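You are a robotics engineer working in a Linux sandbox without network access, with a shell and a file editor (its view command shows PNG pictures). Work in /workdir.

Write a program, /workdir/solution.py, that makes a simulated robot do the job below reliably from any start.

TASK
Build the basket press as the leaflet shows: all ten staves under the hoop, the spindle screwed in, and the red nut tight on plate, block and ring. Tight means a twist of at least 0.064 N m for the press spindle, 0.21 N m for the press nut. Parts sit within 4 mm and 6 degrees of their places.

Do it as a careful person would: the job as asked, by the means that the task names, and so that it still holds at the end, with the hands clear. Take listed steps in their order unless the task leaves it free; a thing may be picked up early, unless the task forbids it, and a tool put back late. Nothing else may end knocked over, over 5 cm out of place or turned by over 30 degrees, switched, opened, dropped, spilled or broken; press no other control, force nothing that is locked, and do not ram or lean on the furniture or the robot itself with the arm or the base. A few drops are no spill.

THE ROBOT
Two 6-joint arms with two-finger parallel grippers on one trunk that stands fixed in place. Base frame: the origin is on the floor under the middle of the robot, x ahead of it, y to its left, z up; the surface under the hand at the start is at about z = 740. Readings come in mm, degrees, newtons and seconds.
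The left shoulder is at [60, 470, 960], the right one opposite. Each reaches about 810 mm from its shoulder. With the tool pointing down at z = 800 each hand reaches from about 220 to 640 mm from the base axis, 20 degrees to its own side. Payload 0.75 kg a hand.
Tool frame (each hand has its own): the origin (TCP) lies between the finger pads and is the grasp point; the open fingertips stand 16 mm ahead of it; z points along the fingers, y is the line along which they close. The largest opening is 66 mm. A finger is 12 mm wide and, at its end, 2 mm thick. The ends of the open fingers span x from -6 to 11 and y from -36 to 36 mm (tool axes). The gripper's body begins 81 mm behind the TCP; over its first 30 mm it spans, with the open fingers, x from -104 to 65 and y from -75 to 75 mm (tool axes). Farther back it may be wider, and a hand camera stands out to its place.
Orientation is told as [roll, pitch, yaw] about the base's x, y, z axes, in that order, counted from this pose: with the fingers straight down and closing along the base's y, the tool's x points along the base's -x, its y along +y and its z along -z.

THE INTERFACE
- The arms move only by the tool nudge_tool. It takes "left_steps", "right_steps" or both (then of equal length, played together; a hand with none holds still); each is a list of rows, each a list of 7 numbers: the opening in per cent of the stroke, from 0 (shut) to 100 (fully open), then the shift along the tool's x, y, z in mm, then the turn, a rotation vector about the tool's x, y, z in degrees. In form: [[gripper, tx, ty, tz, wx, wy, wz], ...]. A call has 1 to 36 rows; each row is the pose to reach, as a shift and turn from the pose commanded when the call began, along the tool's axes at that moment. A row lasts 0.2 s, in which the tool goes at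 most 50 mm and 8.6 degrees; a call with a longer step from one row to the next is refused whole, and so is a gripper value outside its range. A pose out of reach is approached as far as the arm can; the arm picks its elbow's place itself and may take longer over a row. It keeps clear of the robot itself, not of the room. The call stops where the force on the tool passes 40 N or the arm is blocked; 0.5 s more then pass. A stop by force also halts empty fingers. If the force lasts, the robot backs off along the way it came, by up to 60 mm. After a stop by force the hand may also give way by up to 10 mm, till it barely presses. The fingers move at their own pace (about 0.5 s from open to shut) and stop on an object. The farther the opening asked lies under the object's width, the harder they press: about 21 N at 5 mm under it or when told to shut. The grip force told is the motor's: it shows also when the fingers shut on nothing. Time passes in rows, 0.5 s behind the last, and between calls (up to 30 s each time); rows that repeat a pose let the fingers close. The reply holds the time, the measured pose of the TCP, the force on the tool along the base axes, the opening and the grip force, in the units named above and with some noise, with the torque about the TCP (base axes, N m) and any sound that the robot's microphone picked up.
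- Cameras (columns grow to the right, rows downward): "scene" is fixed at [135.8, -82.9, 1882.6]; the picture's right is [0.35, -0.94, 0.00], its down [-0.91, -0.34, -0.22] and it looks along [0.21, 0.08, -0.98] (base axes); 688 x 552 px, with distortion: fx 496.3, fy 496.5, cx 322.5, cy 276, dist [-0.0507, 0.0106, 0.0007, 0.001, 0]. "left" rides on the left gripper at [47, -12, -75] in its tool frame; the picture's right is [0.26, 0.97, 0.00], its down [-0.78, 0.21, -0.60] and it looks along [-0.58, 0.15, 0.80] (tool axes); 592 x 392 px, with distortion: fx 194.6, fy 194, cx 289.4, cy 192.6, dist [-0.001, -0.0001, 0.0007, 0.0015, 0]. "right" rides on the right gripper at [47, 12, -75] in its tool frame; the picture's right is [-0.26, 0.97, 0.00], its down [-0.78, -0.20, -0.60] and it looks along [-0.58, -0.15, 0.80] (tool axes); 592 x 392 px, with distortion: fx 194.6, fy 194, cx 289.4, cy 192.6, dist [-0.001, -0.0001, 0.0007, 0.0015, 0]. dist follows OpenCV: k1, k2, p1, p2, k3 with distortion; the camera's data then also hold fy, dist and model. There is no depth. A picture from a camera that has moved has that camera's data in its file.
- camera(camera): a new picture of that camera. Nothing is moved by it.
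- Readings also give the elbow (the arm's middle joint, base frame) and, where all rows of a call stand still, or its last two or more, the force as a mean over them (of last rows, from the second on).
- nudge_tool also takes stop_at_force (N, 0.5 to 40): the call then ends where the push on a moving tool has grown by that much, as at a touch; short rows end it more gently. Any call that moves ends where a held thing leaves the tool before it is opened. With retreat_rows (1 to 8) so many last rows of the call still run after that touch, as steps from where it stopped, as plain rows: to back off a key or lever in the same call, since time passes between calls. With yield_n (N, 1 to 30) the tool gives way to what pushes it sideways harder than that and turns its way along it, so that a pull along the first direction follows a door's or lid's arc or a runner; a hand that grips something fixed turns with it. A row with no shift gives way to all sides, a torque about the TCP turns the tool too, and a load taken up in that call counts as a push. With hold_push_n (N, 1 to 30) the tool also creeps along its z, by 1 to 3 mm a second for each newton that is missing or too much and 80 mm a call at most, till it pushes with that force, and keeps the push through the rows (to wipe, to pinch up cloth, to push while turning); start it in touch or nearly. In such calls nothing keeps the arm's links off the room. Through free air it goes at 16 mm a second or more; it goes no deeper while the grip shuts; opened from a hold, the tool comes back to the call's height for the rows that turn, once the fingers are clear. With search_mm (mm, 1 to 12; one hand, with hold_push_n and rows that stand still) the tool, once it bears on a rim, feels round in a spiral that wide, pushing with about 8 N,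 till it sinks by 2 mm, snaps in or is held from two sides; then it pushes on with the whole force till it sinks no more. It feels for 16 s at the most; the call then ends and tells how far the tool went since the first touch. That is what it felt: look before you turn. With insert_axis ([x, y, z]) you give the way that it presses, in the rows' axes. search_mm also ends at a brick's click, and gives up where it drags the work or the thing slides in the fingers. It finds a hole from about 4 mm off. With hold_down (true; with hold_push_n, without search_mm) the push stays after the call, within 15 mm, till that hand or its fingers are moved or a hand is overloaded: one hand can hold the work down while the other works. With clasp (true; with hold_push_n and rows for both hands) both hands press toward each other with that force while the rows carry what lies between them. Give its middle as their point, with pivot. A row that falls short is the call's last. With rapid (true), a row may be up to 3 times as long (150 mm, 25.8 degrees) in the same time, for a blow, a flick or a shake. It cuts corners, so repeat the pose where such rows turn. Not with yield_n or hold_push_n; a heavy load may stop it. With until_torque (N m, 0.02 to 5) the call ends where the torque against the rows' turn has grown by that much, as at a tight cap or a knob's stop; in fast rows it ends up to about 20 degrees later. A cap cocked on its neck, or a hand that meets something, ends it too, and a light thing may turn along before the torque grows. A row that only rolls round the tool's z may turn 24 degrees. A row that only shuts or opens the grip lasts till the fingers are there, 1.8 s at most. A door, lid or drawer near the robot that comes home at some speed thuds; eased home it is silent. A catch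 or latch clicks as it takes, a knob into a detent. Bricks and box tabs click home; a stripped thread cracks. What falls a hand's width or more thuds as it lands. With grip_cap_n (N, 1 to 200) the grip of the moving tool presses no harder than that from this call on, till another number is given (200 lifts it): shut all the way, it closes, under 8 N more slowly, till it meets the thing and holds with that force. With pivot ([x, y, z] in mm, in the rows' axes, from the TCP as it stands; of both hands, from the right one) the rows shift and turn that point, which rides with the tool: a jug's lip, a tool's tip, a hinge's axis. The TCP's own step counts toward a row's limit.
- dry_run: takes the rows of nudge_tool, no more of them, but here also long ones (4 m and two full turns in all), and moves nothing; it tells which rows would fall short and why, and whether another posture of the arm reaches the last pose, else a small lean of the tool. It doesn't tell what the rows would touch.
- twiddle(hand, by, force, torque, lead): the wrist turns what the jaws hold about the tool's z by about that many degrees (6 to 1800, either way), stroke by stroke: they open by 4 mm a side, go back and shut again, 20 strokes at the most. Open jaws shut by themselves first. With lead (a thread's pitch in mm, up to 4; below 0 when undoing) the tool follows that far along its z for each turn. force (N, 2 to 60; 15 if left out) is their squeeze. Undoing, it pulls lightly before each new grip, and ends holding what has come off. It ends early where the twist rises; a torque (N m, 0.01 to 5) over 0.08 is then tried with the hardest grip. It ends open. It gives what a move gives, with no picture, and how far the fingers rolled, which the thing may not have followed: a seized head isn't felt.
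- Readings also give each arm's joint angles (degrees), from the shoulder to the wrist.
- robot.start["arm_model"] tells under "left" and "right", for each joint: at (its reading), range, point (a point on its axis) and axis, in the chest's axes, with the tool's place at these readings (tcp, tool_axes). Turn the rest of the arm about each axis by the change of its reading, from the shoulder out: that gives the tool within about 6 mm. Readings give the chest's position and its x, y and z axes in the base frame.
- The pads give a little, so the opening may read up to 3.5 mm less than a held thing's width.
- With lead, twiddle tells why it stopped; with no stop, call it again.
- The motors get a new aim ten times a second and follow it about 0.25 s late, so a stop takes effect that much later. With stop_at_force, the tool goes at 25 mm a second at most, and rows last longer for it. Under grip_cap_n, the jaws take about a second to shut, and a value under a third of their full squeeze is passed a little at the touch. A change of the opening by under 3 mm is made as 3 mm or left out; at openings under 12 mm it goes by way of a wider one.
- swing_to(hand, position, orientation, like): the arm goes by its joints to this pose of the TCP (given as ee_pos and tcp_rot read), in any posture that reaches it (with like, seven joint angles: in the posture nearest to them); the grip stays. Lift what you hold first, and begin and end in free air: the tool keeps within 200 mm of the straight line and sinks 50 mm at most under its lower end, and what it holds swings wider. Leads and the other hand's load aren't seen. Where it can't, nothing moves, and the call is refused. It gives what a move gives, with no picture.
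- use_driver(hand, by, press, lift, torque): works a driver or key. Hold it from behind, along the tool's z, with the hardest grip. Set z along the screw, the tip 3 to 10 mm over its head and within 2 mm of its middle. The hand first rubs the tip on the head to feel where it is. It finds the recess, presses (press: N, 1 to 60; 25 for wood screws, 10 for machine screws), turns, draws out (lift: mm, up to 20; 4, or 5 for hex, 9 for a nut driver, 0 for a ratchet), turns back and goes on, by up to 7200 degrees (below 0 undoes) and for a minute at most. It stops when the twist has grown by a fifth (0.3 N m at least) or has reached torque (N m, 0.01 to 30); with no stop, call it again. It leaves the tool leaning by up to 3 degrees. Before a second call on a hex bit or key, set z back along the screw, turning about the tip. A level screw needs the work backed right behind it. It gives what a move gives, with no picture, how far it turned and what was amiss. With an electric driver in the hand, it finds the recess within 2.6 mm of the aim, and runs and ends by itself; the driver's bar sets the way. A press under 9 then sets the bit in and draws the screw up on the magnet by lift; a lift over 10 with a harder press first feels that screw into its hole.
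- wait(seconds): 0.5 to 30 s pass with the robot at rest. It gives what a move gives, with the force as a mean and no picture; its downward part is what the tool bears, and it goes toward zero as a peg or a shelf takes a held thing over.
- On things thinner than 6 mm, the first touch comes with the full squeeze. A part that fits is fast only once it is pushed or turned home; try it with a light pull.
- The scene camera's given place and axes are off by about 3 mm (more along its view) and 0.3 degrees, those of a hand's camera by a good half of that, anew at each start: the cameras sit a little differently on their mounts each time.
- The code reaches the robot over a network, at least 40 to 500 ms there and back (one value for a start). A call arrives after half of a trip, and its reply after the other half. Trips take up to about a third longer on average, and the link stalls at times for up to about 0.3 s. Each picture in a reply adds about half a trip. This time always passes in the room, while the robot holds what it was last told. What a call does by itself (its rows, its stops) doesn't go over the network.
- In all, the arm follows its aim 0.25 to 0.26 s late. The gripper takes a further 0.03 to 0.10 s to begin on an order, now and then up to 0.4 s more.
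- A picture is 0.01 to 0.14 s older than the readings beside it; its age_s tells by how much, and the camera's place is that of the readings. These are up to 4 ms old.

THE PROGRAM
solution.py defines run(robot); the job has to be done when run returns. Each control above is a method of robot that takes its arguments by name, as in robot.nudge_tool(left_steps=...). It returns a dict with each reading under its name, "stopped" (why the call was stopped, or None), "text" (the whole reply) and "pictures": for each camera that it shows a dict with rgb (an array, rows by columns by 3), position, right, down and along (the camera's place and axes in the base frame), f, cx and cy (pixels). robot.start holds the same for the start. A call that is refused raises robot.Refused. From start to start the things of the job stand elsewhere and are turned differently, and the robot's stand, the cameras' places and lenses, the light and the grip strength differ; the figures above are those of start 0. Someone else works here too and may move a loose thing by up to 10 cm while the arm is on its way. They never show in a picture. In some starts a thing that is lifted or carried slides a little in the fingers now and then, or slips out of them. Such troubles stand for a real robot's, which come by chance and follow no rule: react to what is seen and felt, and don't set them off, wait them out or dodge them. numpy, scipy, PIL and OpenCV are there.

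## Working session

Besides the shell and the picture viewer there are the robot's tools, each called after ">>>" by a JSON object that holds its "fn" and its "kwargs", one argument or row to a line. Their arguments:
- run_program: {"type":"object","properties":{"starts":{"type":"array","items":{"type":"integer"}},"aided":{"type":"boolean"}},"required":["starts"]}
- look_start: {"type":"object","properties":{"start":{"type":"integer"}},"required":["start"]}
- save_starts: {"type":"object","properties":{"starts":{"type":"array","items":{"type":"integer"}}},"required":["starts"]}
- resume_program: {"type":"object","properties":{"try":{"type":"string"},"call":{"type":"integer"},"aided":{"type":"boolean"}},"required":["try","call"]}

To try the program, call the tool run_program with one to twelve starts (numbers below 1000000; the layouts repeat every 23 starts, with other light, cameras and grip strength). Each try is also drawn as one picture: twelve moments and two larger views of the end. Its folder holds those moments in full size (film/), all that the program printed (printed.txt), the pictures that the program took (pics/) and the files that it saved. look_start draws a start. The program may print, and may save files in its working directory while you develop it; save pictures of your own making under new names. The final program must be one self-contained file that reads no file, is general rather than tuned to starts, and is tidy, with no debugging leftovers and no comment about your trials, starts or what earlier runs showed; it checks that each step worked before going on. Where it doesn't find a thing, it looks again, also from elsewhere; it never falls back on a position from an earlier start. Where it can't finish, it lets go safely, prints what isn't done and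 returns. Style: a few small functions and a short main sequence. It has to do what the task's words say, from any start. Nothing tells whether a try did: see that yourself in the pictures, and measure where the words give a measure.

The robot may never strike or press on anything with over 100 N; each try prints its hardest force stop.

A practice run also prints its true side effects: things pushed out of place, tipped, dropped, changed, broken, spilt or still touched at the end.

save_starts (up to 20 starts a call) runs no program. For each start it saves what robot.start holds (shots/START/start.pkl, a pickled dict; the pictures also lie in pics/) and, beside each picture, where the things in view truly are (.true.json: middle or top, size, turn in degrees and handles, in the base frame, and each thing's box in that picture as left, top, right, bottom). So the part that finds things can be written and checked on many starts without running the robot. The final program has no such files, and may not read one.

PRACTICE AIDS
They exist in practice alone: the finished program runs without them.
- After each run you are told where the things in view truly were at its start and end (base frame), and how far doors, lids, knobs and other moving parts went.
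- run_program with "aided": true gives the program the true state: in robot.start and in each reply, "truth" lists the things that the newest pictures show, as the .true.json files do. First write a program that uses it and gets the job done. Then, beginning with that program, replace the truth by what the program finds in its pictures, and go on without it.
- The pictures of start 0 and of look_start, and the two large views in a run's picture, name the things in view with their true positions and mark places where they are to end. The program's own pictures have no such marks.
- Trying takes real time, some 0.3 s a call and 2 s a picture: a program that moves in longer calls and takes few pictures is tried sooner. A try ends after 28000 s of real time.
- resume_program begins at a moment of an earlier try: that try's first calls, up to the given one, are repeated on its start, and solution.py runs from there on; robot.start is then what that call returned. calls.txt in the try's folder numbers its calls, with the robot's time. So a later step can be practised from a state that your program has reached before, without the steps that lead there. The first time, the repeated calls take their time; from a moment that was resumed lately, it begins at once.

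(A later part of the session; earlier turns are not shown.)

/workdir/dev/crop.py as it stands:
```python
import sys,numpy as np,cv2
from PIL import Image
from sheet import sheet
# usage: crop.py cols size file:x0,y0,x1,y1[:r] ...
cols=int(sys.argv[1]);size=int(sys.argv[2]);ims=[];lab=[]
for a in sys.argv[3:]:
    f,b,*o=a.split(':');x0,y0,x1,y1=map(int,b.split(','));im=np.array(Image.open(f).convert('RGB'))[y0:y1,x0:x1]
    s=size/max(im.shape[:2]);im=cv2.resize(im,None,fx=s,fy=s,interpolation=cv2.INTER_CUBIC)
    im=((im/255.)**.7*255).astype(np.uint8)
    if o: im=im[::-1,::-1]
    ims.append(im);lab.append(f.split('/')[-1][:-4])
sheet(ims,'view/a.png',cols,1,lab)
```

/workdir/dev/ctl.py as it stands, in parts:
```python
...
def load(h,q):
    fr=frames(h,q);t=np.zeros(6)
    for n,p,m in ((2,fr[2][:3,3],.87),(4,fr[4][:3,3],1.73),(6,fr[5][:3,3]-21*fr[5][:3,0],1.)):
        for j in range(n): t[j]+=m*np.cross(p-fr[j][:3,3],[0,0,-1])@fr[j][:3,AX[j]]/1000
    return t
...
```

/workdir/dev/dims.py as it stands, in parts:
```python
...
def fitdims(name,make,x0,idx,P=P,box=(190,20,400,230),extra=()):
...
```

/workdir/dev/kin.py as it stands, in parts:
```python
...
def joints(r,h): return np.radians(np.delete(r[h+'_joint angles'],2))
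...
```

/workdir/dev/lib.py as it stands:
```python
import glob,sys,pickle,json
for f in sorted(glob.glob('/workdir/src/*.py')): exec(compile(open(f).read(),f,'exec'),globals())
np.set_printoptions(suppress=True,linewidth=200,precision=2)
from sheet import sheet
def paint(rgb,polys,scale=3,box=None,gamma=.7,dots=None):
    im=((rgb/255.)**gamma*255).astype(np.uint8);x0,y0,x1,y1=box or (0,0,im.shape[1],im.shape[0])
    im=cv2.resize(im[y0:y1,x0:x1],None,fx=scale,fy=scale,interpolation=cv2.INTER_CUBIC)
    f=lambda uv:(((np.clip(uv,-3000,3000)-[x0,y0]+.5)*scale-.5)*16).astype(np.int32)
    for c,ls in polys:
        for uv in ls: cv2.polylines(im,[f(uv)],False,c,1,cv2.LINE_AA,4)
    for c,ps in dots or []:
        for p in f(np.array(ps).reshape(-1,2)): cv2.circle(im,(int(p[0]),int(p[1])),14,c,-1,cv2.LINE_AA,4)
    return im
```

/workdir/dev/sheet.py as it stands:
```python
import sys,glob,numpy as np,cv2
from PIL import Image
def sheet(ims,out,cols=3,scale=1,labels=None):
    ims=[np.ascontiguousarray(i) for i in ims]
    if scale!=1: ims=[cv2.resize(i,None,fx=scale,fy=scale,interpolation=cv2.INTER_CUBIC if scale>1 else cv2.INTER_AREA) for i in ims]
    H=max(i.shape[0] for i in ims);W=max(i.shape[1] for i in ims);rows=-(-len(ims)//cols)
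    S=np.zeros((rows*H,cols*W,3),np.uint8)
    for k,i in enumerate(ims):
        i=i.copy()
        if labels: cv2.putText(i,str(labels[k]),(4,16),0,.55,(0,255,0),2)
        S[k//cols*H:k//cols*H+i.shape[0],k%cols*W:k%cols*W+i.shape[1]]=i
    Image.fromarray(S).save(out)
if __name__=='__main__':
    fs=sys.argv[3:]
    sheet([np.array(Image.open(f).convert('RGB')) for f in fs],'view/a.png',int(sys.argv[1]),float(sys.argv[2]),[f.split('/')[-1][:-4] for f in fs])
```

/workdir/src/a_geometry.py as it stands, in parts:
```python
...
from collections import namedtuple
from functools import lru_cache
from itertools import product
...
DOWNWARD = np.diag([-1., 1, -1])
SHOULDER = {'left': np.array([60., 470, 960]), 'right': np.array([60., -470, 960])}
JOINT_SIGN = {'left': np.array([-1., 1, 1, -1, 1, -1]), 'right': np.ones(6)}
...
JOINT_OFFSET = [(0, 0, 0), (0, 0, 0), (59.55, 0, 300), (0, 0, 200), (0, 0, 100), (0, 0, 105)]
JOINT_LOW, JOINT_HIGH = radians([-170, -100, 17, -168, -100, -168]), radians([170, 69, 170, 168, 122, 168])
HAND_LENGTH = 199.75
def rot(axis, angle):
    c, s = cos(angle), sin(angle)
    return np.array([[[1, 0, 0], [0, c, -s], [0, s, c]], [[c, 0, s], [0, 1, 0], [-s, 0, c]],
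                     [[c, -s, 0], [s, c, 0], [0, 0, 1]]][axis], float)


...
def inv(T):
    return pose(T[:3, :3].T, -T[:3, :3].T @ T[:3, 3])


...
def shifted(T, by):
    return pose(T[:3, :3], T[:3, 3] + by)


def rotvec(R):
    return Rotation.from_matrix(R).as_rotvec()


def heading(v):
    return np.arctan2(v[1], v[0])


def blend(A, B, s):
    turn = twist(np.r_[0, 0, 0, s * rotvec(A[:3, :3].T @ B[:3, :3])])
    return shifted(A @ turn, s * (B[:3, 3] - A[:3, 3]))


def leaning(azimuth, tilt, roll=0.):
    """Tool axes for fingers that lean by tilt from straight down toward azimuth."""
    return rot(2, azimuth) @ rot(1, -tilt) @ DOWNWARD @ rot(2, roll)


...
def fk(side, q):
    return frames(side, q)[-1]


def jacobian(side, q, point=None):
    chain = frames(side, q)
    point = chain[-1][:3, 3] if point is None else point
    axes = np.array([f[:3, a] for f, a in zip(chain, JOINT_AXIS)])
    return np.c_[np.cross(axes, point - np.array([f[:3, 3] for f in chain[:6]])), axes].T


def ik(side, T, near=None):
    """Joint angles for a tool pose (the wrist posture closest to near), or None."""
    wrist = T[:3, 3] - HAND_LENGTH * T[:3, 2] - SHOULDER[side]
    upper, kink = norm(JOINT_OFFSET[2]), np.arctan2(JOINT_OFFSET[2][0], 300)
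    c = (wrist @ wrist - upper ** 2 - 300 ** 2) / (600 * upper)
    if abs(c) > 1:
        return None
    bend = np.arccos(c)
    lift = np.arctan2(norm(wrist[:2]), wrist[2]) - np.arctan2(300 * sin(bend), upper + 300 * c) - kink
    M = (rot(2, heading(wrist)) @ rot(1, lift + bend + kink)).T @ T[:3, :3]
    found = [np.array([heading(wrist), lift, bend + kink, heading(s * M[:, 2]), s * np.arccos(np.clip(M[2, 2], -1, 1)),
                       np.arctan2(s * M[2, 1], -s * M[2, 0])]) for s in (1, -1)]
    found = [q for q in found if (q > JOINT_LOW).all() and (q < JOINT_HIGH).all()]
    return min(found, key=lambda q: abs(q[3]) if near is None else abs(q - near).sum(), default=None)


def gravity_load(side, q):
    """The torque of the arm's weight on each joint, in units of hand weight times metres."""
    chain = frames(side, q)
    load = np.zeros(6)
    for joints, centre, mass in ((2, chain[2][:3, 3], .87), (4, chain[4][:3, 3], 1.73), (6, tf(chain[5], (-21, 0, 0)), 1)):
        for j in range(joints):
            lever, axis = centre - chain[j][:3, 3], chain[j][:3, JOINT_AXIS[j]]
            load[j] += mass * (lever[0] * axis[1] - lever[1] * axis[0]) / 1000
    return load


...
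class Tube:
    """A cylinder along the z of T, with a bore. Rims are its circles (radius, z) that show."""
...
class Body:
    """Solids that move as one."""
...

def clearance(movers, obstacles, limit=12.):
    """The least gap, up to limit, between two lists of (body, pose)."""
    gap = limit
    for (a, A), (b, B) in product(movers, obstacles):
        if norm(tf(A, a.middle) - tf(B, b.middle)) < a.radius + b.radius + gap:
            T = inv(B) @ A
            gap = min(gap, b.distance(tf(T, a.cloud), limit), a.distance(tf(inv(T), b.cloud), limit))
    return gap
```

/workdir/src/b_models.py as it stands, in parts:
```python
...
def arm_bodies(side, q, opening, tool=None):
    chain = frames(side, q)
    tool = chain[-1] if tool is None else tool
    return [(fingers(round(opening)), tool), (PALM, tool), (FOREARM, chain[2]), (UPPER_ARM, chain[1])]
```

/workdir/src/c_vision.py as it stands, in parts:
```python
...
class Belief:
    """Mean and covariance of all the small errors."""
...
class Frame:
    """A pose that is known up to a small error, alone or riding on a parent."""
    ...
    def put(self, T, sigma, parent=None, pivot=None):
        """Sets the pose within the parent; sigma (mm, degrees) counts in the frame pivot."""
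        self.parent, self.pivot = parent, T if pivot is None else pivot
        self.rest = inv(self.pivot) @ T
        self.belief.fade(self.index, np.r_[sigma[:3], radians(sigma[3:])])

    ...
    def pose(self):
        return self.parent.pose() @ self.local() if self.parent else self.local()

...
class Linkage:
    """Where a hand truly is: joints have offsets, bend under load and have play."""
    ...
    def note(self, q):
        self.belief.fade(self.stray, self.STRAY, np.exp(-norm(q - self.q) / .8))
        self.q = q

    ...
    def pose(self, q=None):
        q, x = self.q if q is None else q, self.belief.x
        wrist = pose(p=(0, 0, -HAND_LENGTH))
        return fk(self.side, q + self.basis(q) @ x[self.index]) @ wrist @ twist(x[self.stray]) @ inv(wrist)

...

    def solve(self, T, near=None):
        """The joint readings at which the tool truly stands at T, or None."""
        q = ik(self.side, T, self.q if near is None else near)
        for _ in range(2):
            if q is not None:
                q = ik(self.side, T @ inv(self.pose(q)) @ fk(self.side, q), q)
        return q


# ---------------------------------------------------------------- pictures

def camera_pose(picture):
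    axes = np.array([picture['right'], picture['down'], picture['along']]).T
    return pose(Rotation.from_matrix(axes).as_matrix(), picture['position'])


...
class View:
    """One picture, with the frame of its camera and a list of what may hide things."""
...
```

View /workdir/view/a.png

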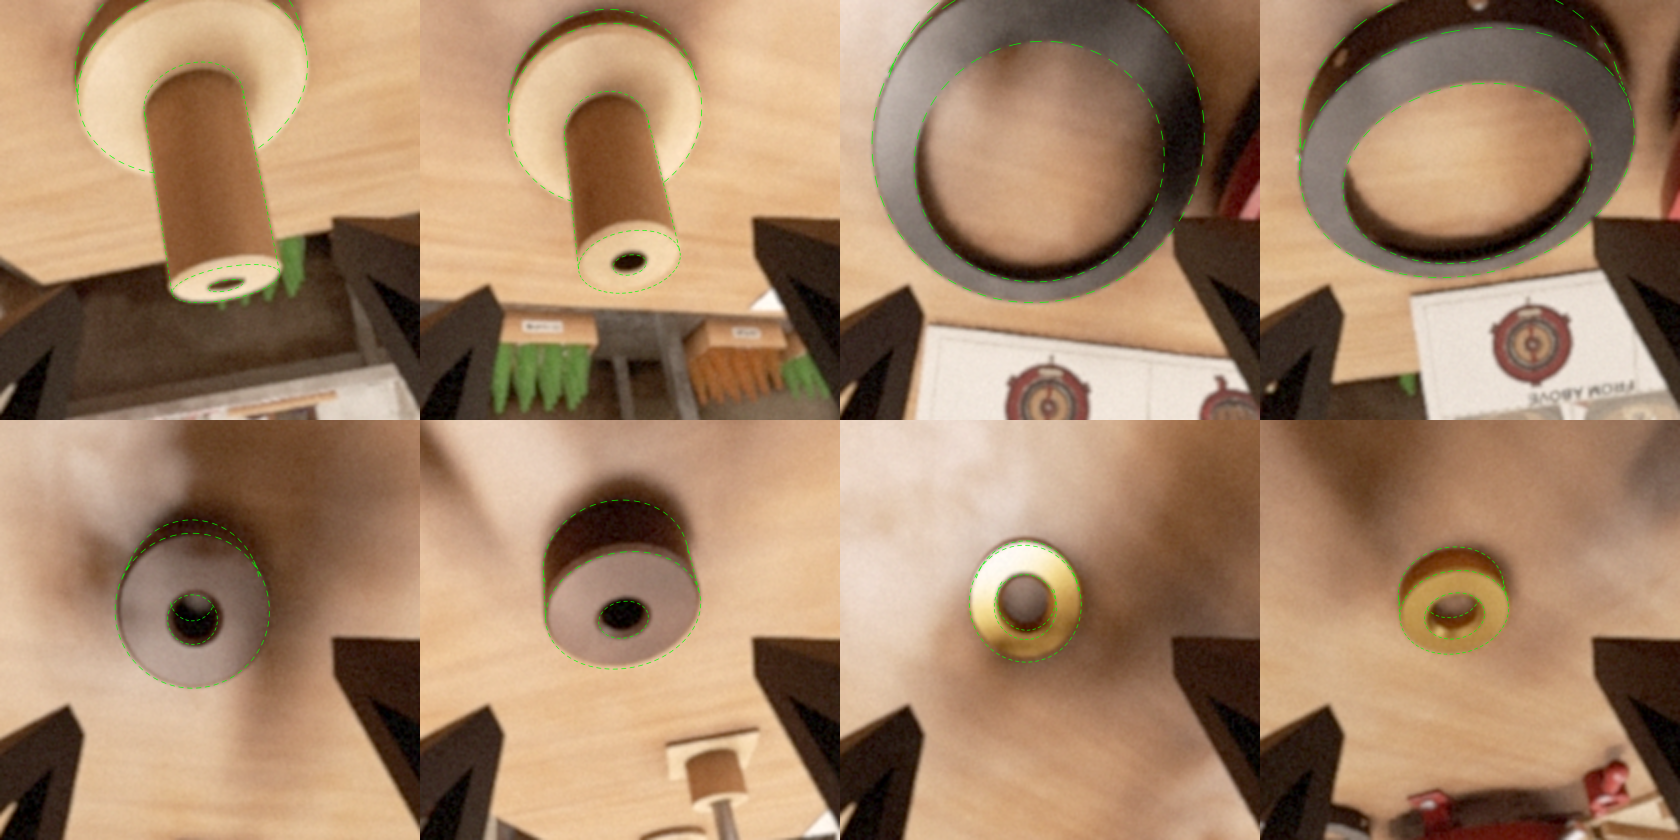

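```bash
cd /workdir && cat > dev/dims2.py <<'E'
from dims import *
ims=[]
W['spindle'].body=Body(Tube(7,40,146,rims=[(6,146)]))
ims+=fitdims('holder',lambda a,h,r,H,b:Body(box((-a,a),(-a,a),(0,h),0),Tube(r,h,H,b,rims=[(r,h),(r,H),(b,H)])),[30,6,18,46,8],[11,12],box=(190,0,400,230),extra=['spindle'])
def nut(R,z,r,b):
    X=pose(rot(2,pi/2)@rot(1,pi/2),(0,0,z))
    wings=[Tube(r,a,c,rims=[],T=X) for a,c in ((-40,-15),(15,40))]
    balls=[Tube(7,a,c,rims=[],sides=False,T=X) for a,c in ((-53,-40),(40,53))]
    return Body(Tube(R,0,26,b),*wings,*balls)
ims+=fitdims('nut',nut,[15,17,4.5,7],[21,22],box=(190,0,400,230))
sheet(ims,'view/a.png',4,.5)
E
python3 dev/dims2.py;  P=runs/008_start0/pics; cp view/a.png view/b.png; python3 dev/crop.py 3 560 $P/138_right.png:190,20,400,230 $P/140_right.png:190,20,400,230 $P/142_right.png:190,20,400,230 $P/145_right.png:190,20,400,230 $P/147_left.png:200,20,400,220 $P/150_left.png:200,20,400,220
```

```text
holder [30.    3.25 19.   46.5   8.5 ] -0.91957736
holder [30.1   3.95 19.5  45.1   8.5 ] -0.94086975
  share 0.7181818181818181
  share 0.4824561403508772
nut [14.5  18.5   4.25  7.  ] -0.99208355
nut [14.1  19.8   4.05  6.9 ] -1.0378468
  share 0.62
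  share 0.6666666666666666
```

View /workdir/view/b.png

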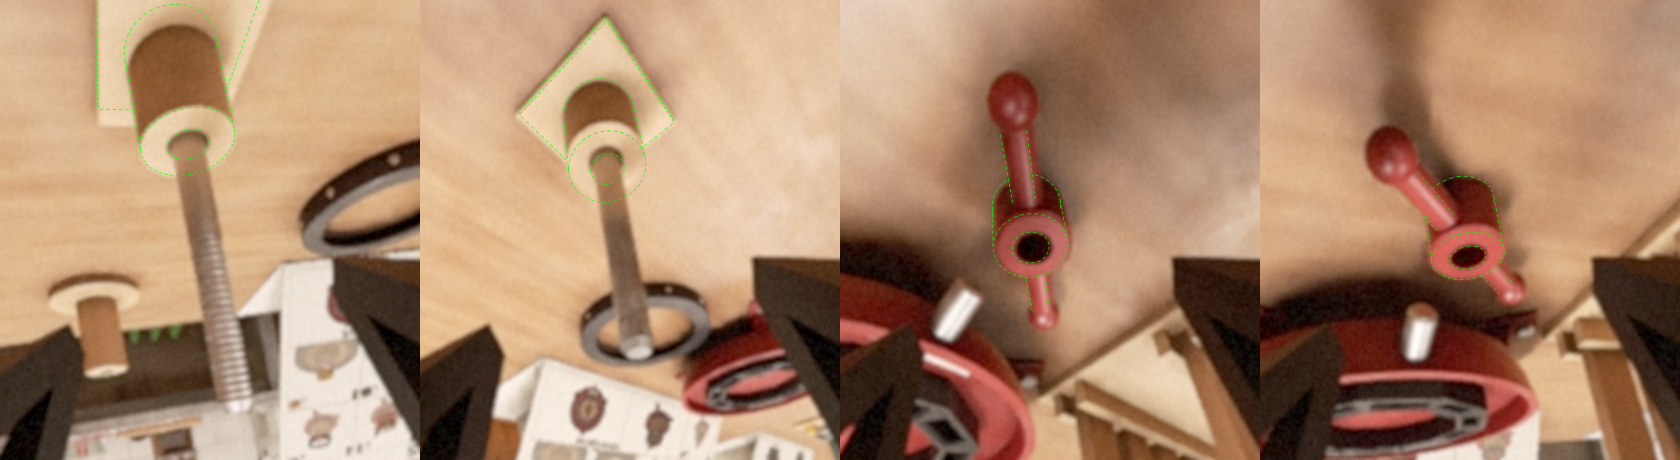

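View /workdir/view/a.png

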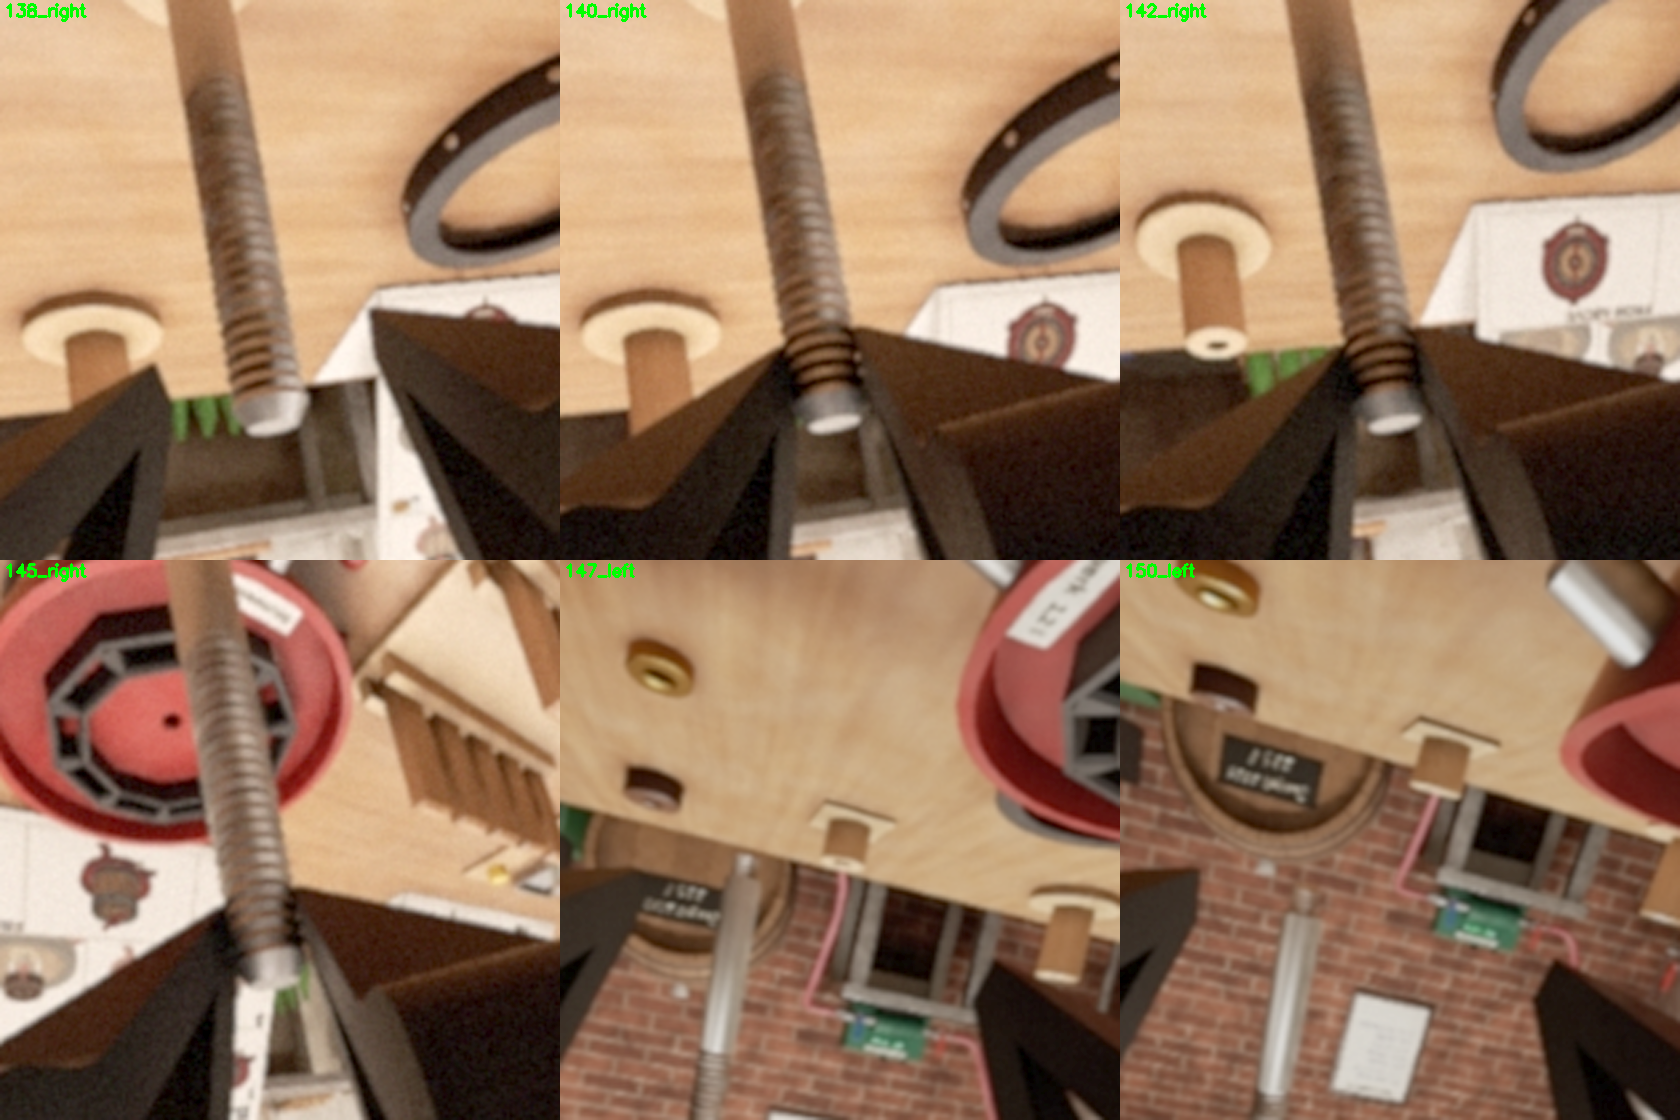

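```bash
cd /workdir && P=runs/008_start0/pics; python3 dev/crop.py 1 1400 $P/087_left.png:100,0,500,300:r; ls runs/00[456]*/pics | tr '\n' ' '
```

```text
runs/004_start0/pics: 000_left.json 000_left.png 000_right.json 000_right.png 000_scene.json 000_scene.png 002_right.json 002_right.png 003_scene.json 003_scene.png 005_right.json 005_right.png 007_right.json 007_right.png 009_right.json 009_right.png 012_right.json 012_right.png 014_left.json 014_left.png 015_scene.json 015_scene.png  runs/005_start0/pics: 000_left.json 000_left.png 000_right.json 000_right.png 000_scene.json 000_scene.png 002_scene.json 002_scene.png 004_left.json 004_left.png 006_left.json 006_left.png 009_left.json 009_left.png 011_left.json 011_left.png 014_left.json 014_left.png 016_left.json 016_left.png 018_left.json 018_left.png 021_left.json 021_left.png 023_left.json 023_left.png 026_left.json 026_left.png 028_left.json 028_left.png 031_left.json 031_left.png 034_right.json 034_right.png 037_right.json 037_right.png 039_right.json 039_right.png 041_right.json 041_right.png 044_right.json 044_right.png 047_right.json 047_right.png 049_right.json 049_right.png 051_scene.json 051_scene.png  runs/006_start0/pics: 000_left.json 000_left.png 000_right.json 000_right.png 000_scene.json 000_scene.png 106_left.json 106_left.png 108_left.json 108_left.png 111_left.json 111_left.png 
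```

View /workdir/view/a.png

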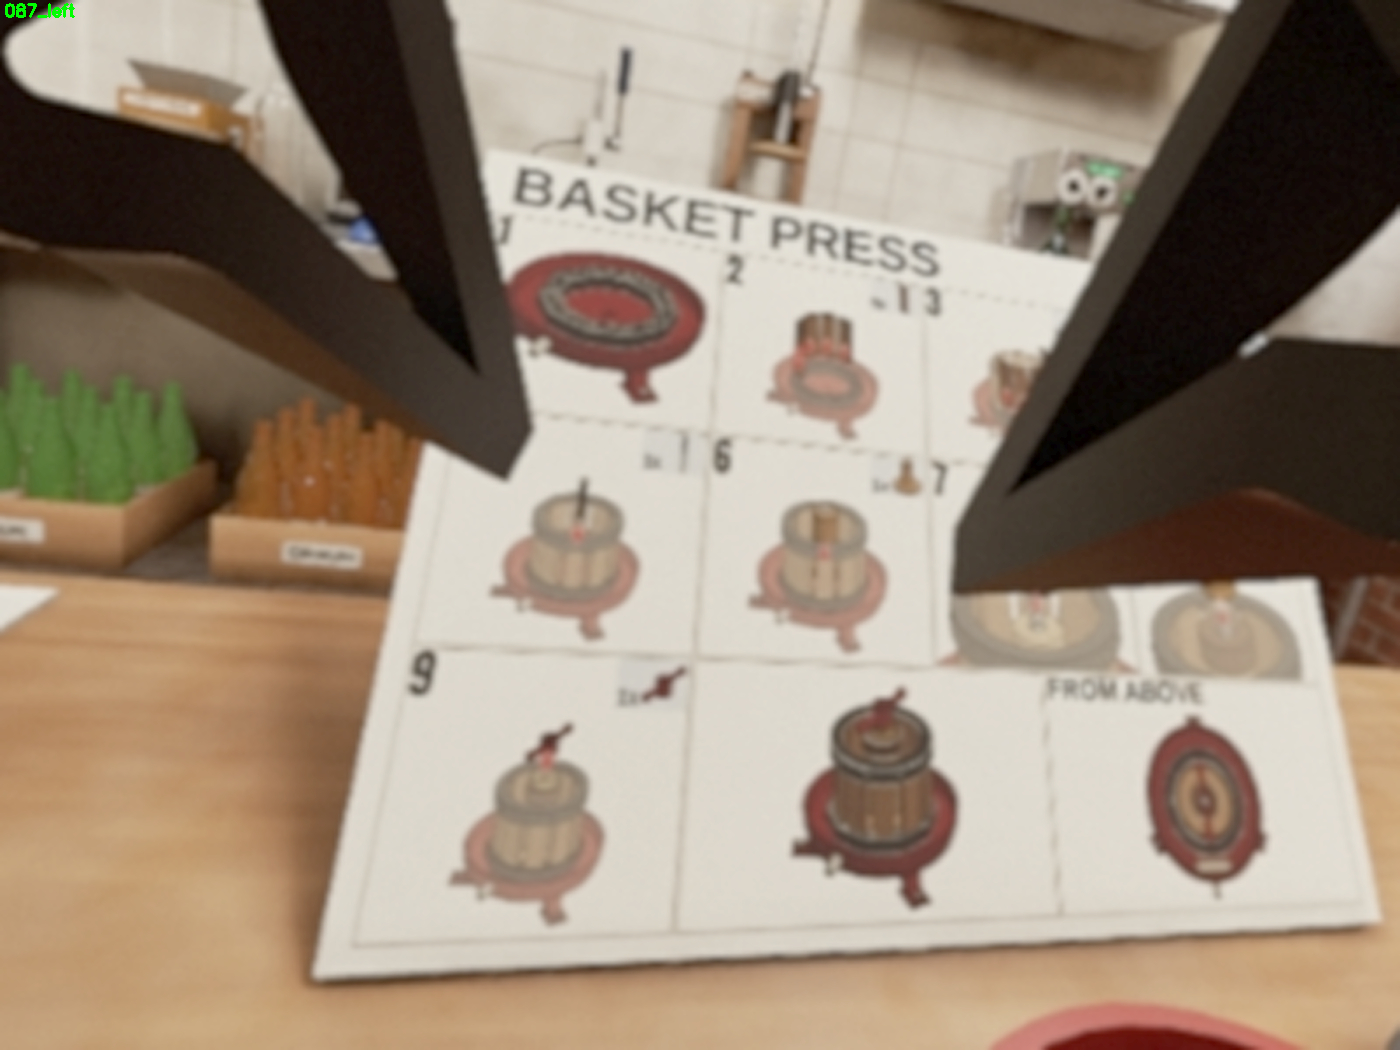

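```bash
cd /workdir && python3 - <<'E'
import pickle,numpy as np,sys
sys.path.insert(0,'dev')
from kin import *
np.set_printoptions(suppress=True,linewidth=200,precision=0)
for s in range(23):
    r=pickle.load(open(f'shots/{s}/start.pkl','rb'))
    p=r['pictures']['scene']
    print(s,np.array(r['left_ee_pos']),np.array(r['left_tcp_rot']),np.array(r['right_ee_pos']),np.array(r['right_tcp_rot']),np.array(p['position']),round(p['f']),np.array(r['chest position']),np.round(np.array(r['chest axes'])[0]*100))
print(r.keys())
log=pickle.load(open('runs/013_start0/log.pkl','rb'))
t0=0
for n,k,r in log[:14]:
    print(n,len(k.get('left_steps',[])),round(r['time']-t0,2));t0=r['time']
print(log[3][2]['text'])
E
```

```text
0 [ 410.  293. 1068.] [ 0.  1. -0.] [351. -33. 999.] [-1.  1.  0.] [ 136.  -83. 1883.] 496 [  0.   0. 960.] [100.   0.   0.]
1 [ 354.  337. 1059.] [ 0.  1. -0.] [ 286.  -37. 1052.] [-1.  0.  0.] [ -62.  769. 1847.] 729 [  0.  -0. 960.] [100.   0.   0.]
2 [ 427.  329. 1035.] [ 0.  1. -0.] [351. -31. 972.] [-1.  0.  0.] [ 249. -663. 1464.] 545 [  0.   0. 960.] [100.   0.   0.]
3 [454. 352. 999.] [0. 1. 0.] [ 344.  -76. 1030.] [-1.  0.  0.] [ 158. -895. 1728.] 729 [  0.   0. 960.] [100.   0.   0.]
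4 [ 369.  421. 1067.] [0. 1. 0.] [287.  25. 971.] [-1.  0.  0.] [ 173. -635. 1479.] 573 [  0.   0. 960.] [100.   0.   0.]
5 [ 298.  191. 1103.] [ 1.  0. -0.] [ 283.  -57. 1060.] [-1.  0.  0.] [ 118. -596. 1474.] 545 [ -0.   0. 960.] [100.   0.   0.]
6 [ 231.  784. 1004.] [-1.  1.  0.] [ 288.  -27. 1057.] [-1.  0.  0.] [  89. -574. 1534.] 564 [ -0.   0. 960.] [100.   0.   0.]
7 [ 382.  387. 1021.] [0. 1. 0.] [352.  -2. 971.] [-1.  1.  0.] [ -33. -478. 1936.] 729 [ -0.  -0. 960.] [100.   0.   0.]
8 [ 363.  207. 1036.] [ 1.  1. -0.] [ 272.  -96. 1082.] [-1.  0.  0.] [ 129. -746. 1385.] 609 [  0.   0. 960.] [100.   0.   0.]
9 [ 415.  348. 1044.] [ 0.  1. -0.] [343. -81. 973.] [-1.  0.  0.] [  24. -456. 1664.] 568 [  0.  -0. 960.] [100.   0.   0.]
10 [ 345.  340. 1105.] [ 0.  1. -0.] [286.  29. 972.] [-1.  0.  0.] [ 305.  853. 1392.] 682 [  0.   0. 960.] [100.   0.   0.]
11 [ 295.  195. 1098.] [ 1.  0. -0.] [ 283.  -54. 1046.] [-1.  0.  0.] [ 170. -613. 1528.] 599 [ -0.  -0. 960.] [100.   0.   0.]
12 [ 423.  302. 1028.] [ 0.  1. -0.] [346. -64. 973.] [-1.  1.  0.] [-459. -832. 2052.] 729 [  0.   0. 960.] [100.   0.   0.]
13 [ 332.  253. 1081.] [ 0.  1. -0.] [ 349.  -39. 1008.] [-1.  1.  0.] [-234. -735. 2237.] 729 [  0.  -0. 960.] [100.   0.   0.]
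14 [ 419.  361. 1040.] [ 0.  1. -0.] [ 288.  -21. 1038.] [-1.  0.  0.] [ 149. -552. 1456.] 545 [ -0.  -0. 960.] [100.   0.   0.]
15 [ 438.  273. 1003.] [ 0.  1. -0.] [ 336. -104. 1018.] [-1.  1.  0.] [ 161.  -54. 1765.] 608 [  0.   0. 960.] [100.   0.   0.]
16 [ 305.  179. 1094.] [ 1.  0. -0.] [ 340.  -93. 1012.] [-1.  1.  0.] [ 287.  760. 1390.] 729 [ -0.   0. 960.] [100.   0.   0.]
17 [ 400.  320. 1070.] [ 0.  1. -0.] [352.  13. 972.] [-1.  0.  0.] [ -23. -745. 2274.] 729 [ -0.  -0. 960.] [100.   0.   0.]
18 [ 375.  265. 1020.] [ 0.  1. -0.] [ 286.  -41. 1066.] [-1.  0.  0.] [ -56.  750. 1816.] 729 [ -0.   0. 960.] [100.   0.   0.]
19 [ 394.  338. 1060.] [ 0.  1. -0.] [ 345.  -68. 1007.] [-1.  1.  0.] [ -82. -755. 2276.] 729 [  0.  -0. 960.] [100.   0.   0.]
20 [ 336.  378. 1099.] [0. 1. 0.] [ 288.  -25. 1039.] [-1.  0.  0.] [ 282. -520. 1577.] 503 [ -0.   0. 960.] [100.   0.   0.]
21 [343.  79. 972.] [ 1.  0. -0.] [ 357. -218. 1031.] [-0.  0.  0.] [ 139. -902. 1371.] 641 [  0.   0. 960.] [100.   0.   0.]
22 [ 339.  245. 1099.] [ 0.  1. -0.] [ 287.  -34. 1051.] [-1.  0.  0.] [  66. -989. 1722.] 729 [  0.   0. 960.] [100.   0.   0.]
dict_keys(['stopped', 'text', 'time', 'left_ee_pos', 'left_tcp_rot', 'left_contact_force', 'left_wrist_torque', 'left_gripper_width', 'left_finger_force', 'left_joint angles', 'left_elbow', 'right_ee_pos', 'right_tcp_rot', 'right_contact_force', 'right_wrist_torque', 'right_gripper_width', 'right_finger_force', 'right_joint angles', 'right_elbow', 'chest position', 'chest axes', 'pictures', 'arm_model'])
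start 0 0.0
swing_to 0 2.0
swing_to 0 1.9
nudge_tool 5 1.8
nudge_tool 2 1.1
nudge_tool 2 1.2
nudge_tool 2 1.1
nudge_tool 2 1.2
nudge_tool 3 1.3
nudge_tool 3 1.4
nudge_tool 4 1.6
swing_to 0 1.6
nudge_tool 5 1.8
nudge_tool 2 1.1
time: 5.7
left_ee_pos: [600.2, 19.6, 930.8]
left_tcp_rot: [-0.2, -45.3, -39.9]
left_contact_force: [0.2, -0.5, 1.4]
left_wrist_torque: [0.09, 0.08, 0.0]
left_gripper_width: 66.0
left_finger_force: 0.1
left_joint angles: [39.7, 48.6, 0.0, 49.4, 0.5, 36.7, -0.6]
left_elbow: [263.0, 301.1, 1114.0]
right_ee_pos: [330.1, -330.8, 1050.9]
right_tcp_rot: [-0.1, -0.3, 0.2]
right_contact_force: [1.8, 1.7, 0.3]
right_wrist_torque: [0.03, 0.03, -0.03]
right_gripper_width: 66.0
right_finger_force: 0.1
right_joint angles: [27.4, -10.5, 0.0, 103.5, -0.2, 86.9, 27.2]
right_elbow: [63.1, -467.9, 1265.9]
left joints allow a turn about the tool's z of: [170.0, -170.0]
chest position: [0.1, 0.1, 960.1]
chest axes: [[1.0, 0.0, 0.0], [0.0, 1.0, 0.0], [0.0, 0.0, 1.0]]
```

```bash
cd /workdir && cp -r src /tmp/src_old && python3 - <<'E'
s=open('src/a_geometry.py').read()
old=s[s.index("def ik(side, T, near=None):"):s.index("def gravity_load")]
new='''def ik(side, T):
    """Joint angles for a tool pose, with elbow up and wrist bent forward; None if out of reach."""
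    wrist = T[:3, 3] - HAND_LENGTH * T[:3, 2] - SHOULDER[side]
    upper, kink = norm(JOINT_OFFSET[2]), np.arctan2(JOINT_OFFSET[2][0], 300)
    c = (wrist @ wrist - upper ** 2 - 300 ** 2) / (600 * upper)
    if abs(c) > 1:
        return None
    bend = np.arccos(c)
    lift = np.arctan2(norm(wrist[:2]), wrist[2]) - np.arctan2(300 * sin(bend), upper + 300 * c) - kink
    M = (rot(2, heading(wrist)) @ rot(1, lift + bend + kink)).T @ T[:3, :3]
    return np.array([heading(wrist), lift, bend + kink, heading(M[:, 2]), np.arccos(np.clip(M[2, 2], -1, 1)),
                     np.arctan2(M[2, 1], -M[2, 0])])


'''
s=s.replace(old,new)
s=s.replace("JOINT_LOW, JOINT_HIGH = radians([-170, -100, 17, -168, -100, -168]), radians([170, 69, 170, 168, 122, 168])",
"JOINT_LOW, JOINT_HIGH = radians([-120, -80, 26, -150, 10, -162]), radians([120, 67, 160, 150, 120, 162])")
old=s[s.index("def clearance("):]
s=s.replace(old,'').rstrip()+'\n'
s=s.replace("from functools import lru_cache","from functools import cached_property, lru_cache")
open('src/a_geometry.py','w').write(s)

s=open('src/c_vision.py').read()
old=s[s.index("    def solve(self, T, near=None):"):s.index("# ---------------------------------------------------------------- pictures")]
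new='''    def solve(self, T):
        """The joint readings at which the tool truly stands at T, or None."""
        q = ik(self.side, T @ inv(self.pose()) @ fk(self.side, self.q))
        q = ik(self.side, T) if q is None else q
        for _ in range(2):
            if q is not None:
                q = ik(self.side, T @ inv(self.pose(q)) @ fk(self.side, q))
        return q if q is not None and (q > JOINT_LOW).all() and (q < JOINT_HIGH).all() else None


'''
s=s.replace(old,new)
open('src/c_vision.py','w').write(s)
E
cat > src/d_robot.py <<'E'
# ---------------------------------------------------------------- the robot

OPEN = 66.


class Trouble(Exception):
    """A step did not go as planned."""


def sag(side, q):
    """How far each joint hangs off its command, and the half width of its friction band around that."""
    middle = radians(gravity_load(side, q) * [0, .79, .52, 4.3, 3.3, 8])
    return middle, radians([.16, .27, .38, .18, .3, .18]) + [0, .5 * abs(middle[1]), 0, 0, 0, 0]


class Arm:
    """Commands one arm so that its soft joints come to rest at the readings that are wanted."""

    def __init__(self, cell, side):
        self.cell, self.side, self.held, self.opening = cell, side, None, OPEN
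        start = cell.robot.start
        self.link = Linkage(cell.belief, side, np.zeros(6))
        self.read(start)
        self.mount = inv(self.told(start)) @ camera_pose(start['pictures'][side])
        self.camera = Frame(cell.belief)
        self.camera.put(self.mount, (1, 1, 1.5, .12, .12, .12), self.link)
        self.guess_aim()

    @property
    def q(self):
        return self.link.q

    def told(self, reply):
        turn = Rotation.from_euler('xyz', reply[self.side + '_tcp_rot'], degrees=True)
        return pose(turn.as_matrix() @ DOWNWARD, reply[self.side + '_ee_pos'])

    def read(self, reply):
        """Takes in the readings; the tool's pose sharpens the rounded joint angles."""
        q = radians(np.delete(reply[self.side + '_joint angles'], 2)) * JOINT_SIGN[self.side]
        T, F = self.told(reply), fk(self.side, q)
        weight = np.r_[[1 / 130] * 3, 1, 1, 1]
        A, miss = jacobian(self.side, q) * weight[:, None], np.r_[T[:3, 3] - F[:3, 3], rotvec(T[:3, :3] @ F[:3, :3].T)]
        self.link.note(q + np.linalg.solve(A.T @ A + np.eye(6), A.T @ (miss * weight)))
        self.width = reply[self.side + '_gripper_width']

    def guess_aim(self):
        self.aim, self.play = self.q - sag(self.side, self.q)[0], np.zeros(6)

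    def send(self, poses, **options):
        for i in range(0, len(poses), 36):
            rows = [inv(fk(self.side, self.aim)) @ T for T in poses[i:i + 36]]
            rows = [[self.opening / OPEN * 100, *T[:3, 3].tolist(), *np.degrees(rotvec(T[:3, :3])).round(5).tolist()]
                    for T in rows]
            stopped = self.cell.call('nudge_tool', **{self.side + '_steps': rows}, **options)
            aim = ik(self.side, poses[i + len(rows) - 1])
            if stopped or aim is None:
                self.guess_aim()
                raise Trouble(f'the {self.side} arm stopped: {stopped or "out of reach"}')
            self.aim = aim

    def grip(self, opening, **options):
        self.opening = min(opening, OPEN)
        self.send([fk(self.side, self.aim)] * 3, **options)

    def swing(self, q):
        """Goes through free air, straight in the joints."""
        middle, band = sag(self.side, q)
        aim = q - middle + np.sign(q - self.q) * band
        T = fk(self.side, aim)
        try:
            stopped = self.cell.call(
                'swing_to', hand=self.side, position=T[:3, 3].tolist(),
                orientation=Rotation.from_matrix(T[:3, :3] @ DOWNWARD).as_euler('xyz', degrees=True).tolist(),
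                like=np.insert(np.degrees(aim * JOINT_SIGN[self.side]), 2, 0).tolist())
        except self.cell.robot.Refused:
            return self.follow(np.linspace(self.q, q, int(abs(q - self.q).sum() / .06) + 2)[1:])
        if stopped:
            self.guess_aim()
            raise Trouble(f'the {self.side} arm stopped: {stopped}')
        self.aim, self.play = aim, np.clip(aim + middle - self.q, -band, band)

    def follow(self, path, **options):
        """Passes these joint readings, each joint led by its friction in the way that it moves."""
        before, play, poses = self.q, self.play, [fk(self.side, self.aim)]
        for last, q in zip([before, *path], path):
            middle, band = sag(self.side, q)
            play = np.clip(play + 10 * (q - last), -band, band)
            A, B = poses[-1], fk(self.side, q - middle + play)
            n = int(max(norm(B[:3, 3] - A[:3, 3]) / 45, norm(rotvec(A[:3, :3].T @ B[:3, :3])) / .14)) + 1
            poses += [blend(A, B, (i + 1) / n) for i in range(n)]
        self.send(poses[1:], **options)
        self.play = np.where(abs(self.q - before) > .008, play, np.clip(self.aim + middle - self.q, -band, band))

    def slide(self, point, moves):
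        """Moves a point that rides with the hand by small shifts (each counted from here), without turning the command."""
        before, aim, play, rng = self.q, self.aim, self.play, np.random.default_rng(0)
        effect = jacobian(self.side, before, point)[:3]
        cause, band = np.linalg.inv(jacobian(self.side, aim))[:, :3], sag(self.side, before)[1]
        poses, gone = [fk(self.side, aim)], np.zeros(3)
        for move in moves:
            best = want = move - gone
            for spread in (6, 3, 1.5, .7, .3, .1):
                shifts = np.r_[[best, 0 * best], best + rng.normal(size=(300, 3)) * spread]
                led = shifts @ cause.T + play
                result = (led - np.clip(led, -band, band)) @ effect.T
                i = ((((result - want) * [1, 1, .4]) ** 2).sum(1) + .002 * ((shifts - want) ** 2).sum(1)).argmin()
                best = shifts[i]
            gone, play = gone + result[i], np.clip(led[i], -band, band)
            poses.append(shifted(poses[-1], best))
        self.send(poses[1:])
        moved, led = self.q - before, self.aim - aim
        self.play = np.where((abs(moved) > .0015) & (moved * led > 0), np.sign(moved) * band,
                             np.clip(self.play + led - moved, -band, band))

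    def bodies(self):
        return arm_bodies(self.side, self.q, self.width, self.link.pose())


class Cell:
    """The robot, the things on its table, and what is known about them."""

    def __init__(self, robot):
        self.robot, self.belief, self.things = robot, Belief(), []
        self.arms = [Arm(self, side) for side in SHOULDER]
        self.overhead = Frame(self.belief)
        self.overhead.put(camera_pose(robot.start['pictures']['scene']), (2.5, 2.5, 5, .25, .25, .25))

    def other(self, arm):
        return self.arms[arm is self.arms[0]]

    def call(self, tool, **arguments):
        reply = getattr(self.robot, tool)(**arguments)
        for arm in self.arms:
            arm.read(reply)
        return reply['stopped']

    def view(self, arm=None):
        """A new picture from that arm's camera, or from the scene camera."""
        name = arm.side if arm else 'scene'
        picture = self.robot.camera(camera=name)['pictures'][name]
        if arm:
            q = ik(arm.side, camera_pose(picture) @ inv(arm.mount))
            arm.link.note(q if q is not None and abs(q - arm.q).max() < .1 else arm.q)
        return View(picture, arm.camera if arm else self.overhead, lambda: self.occluders(arm))

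    def occluders(self, viewer):
        found = [(thing.body, thing.pose(), thing) for thing in self.things]
        for arm in self.arms:
            found += [(body, T, arm.link) for body, T in arm.bodies()[:1 if arm is viewer else None]]
        return found
E
cat > dev/logbot.py <<'E'
import pickle
class Log:
    """records every call; saved as log.pkl"""
    def __init__(s,robot): s.robot=robot;s.start=robot.start;s.Refused=robot.Refused;s.log=[('start',{},robot.start)]
    def __getattr__(s,name):
        def f(**k):
            try: r=getattr(s.robot,name)(**k)
            except s.robot.Refused as e:
                s.log.append((name,k,{'refused':str(e)}));print('REFUSED',name,e);raise
            s.log.append((name,k,r));return r
        return f
    def save(s): pickle.dump(s.log,open('log.pkl','wb'))
class Replay:
    class Refused(Exception): pass
    def __init__(s,run): s.log=pickle.load(open(f'/workdir/runs/{run}/log.pkl','rb'));s.start=s.log[0][2];s.n=0
    def __getattr__(s,name):
        def f(**k):
            s.n+=1;n,_,r=s.log[s.n];assert n==name,(s.n,n,name)
            if 'refused' in r: raise s.Refused(r['refused'])
            return r
        return f
E
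cat > solution.py <<'E'
import sys;sys.path.insert(0,'/workdir/dev')
from lib import *
from logbot import Log
def run(robot):
    robot=Log(robot);c=Cell(robot)
    for p,az,tilt in (((300,330,1090),-25,0),((420,170,1070),-15,-5)):
        for arm in c.arms[::-1]:
            s=1 if arm.side=='left' else -1
            arm.swing(ik(arm.side,pose(leaning(radians(az*s),radians(tilt)),np.array(p)*[1,s,1]+[0,-40*(s<0),0])))
        for a in (None,*c.arms): c.view(a)
    robot.save()
E
```

```text
(no output)
```

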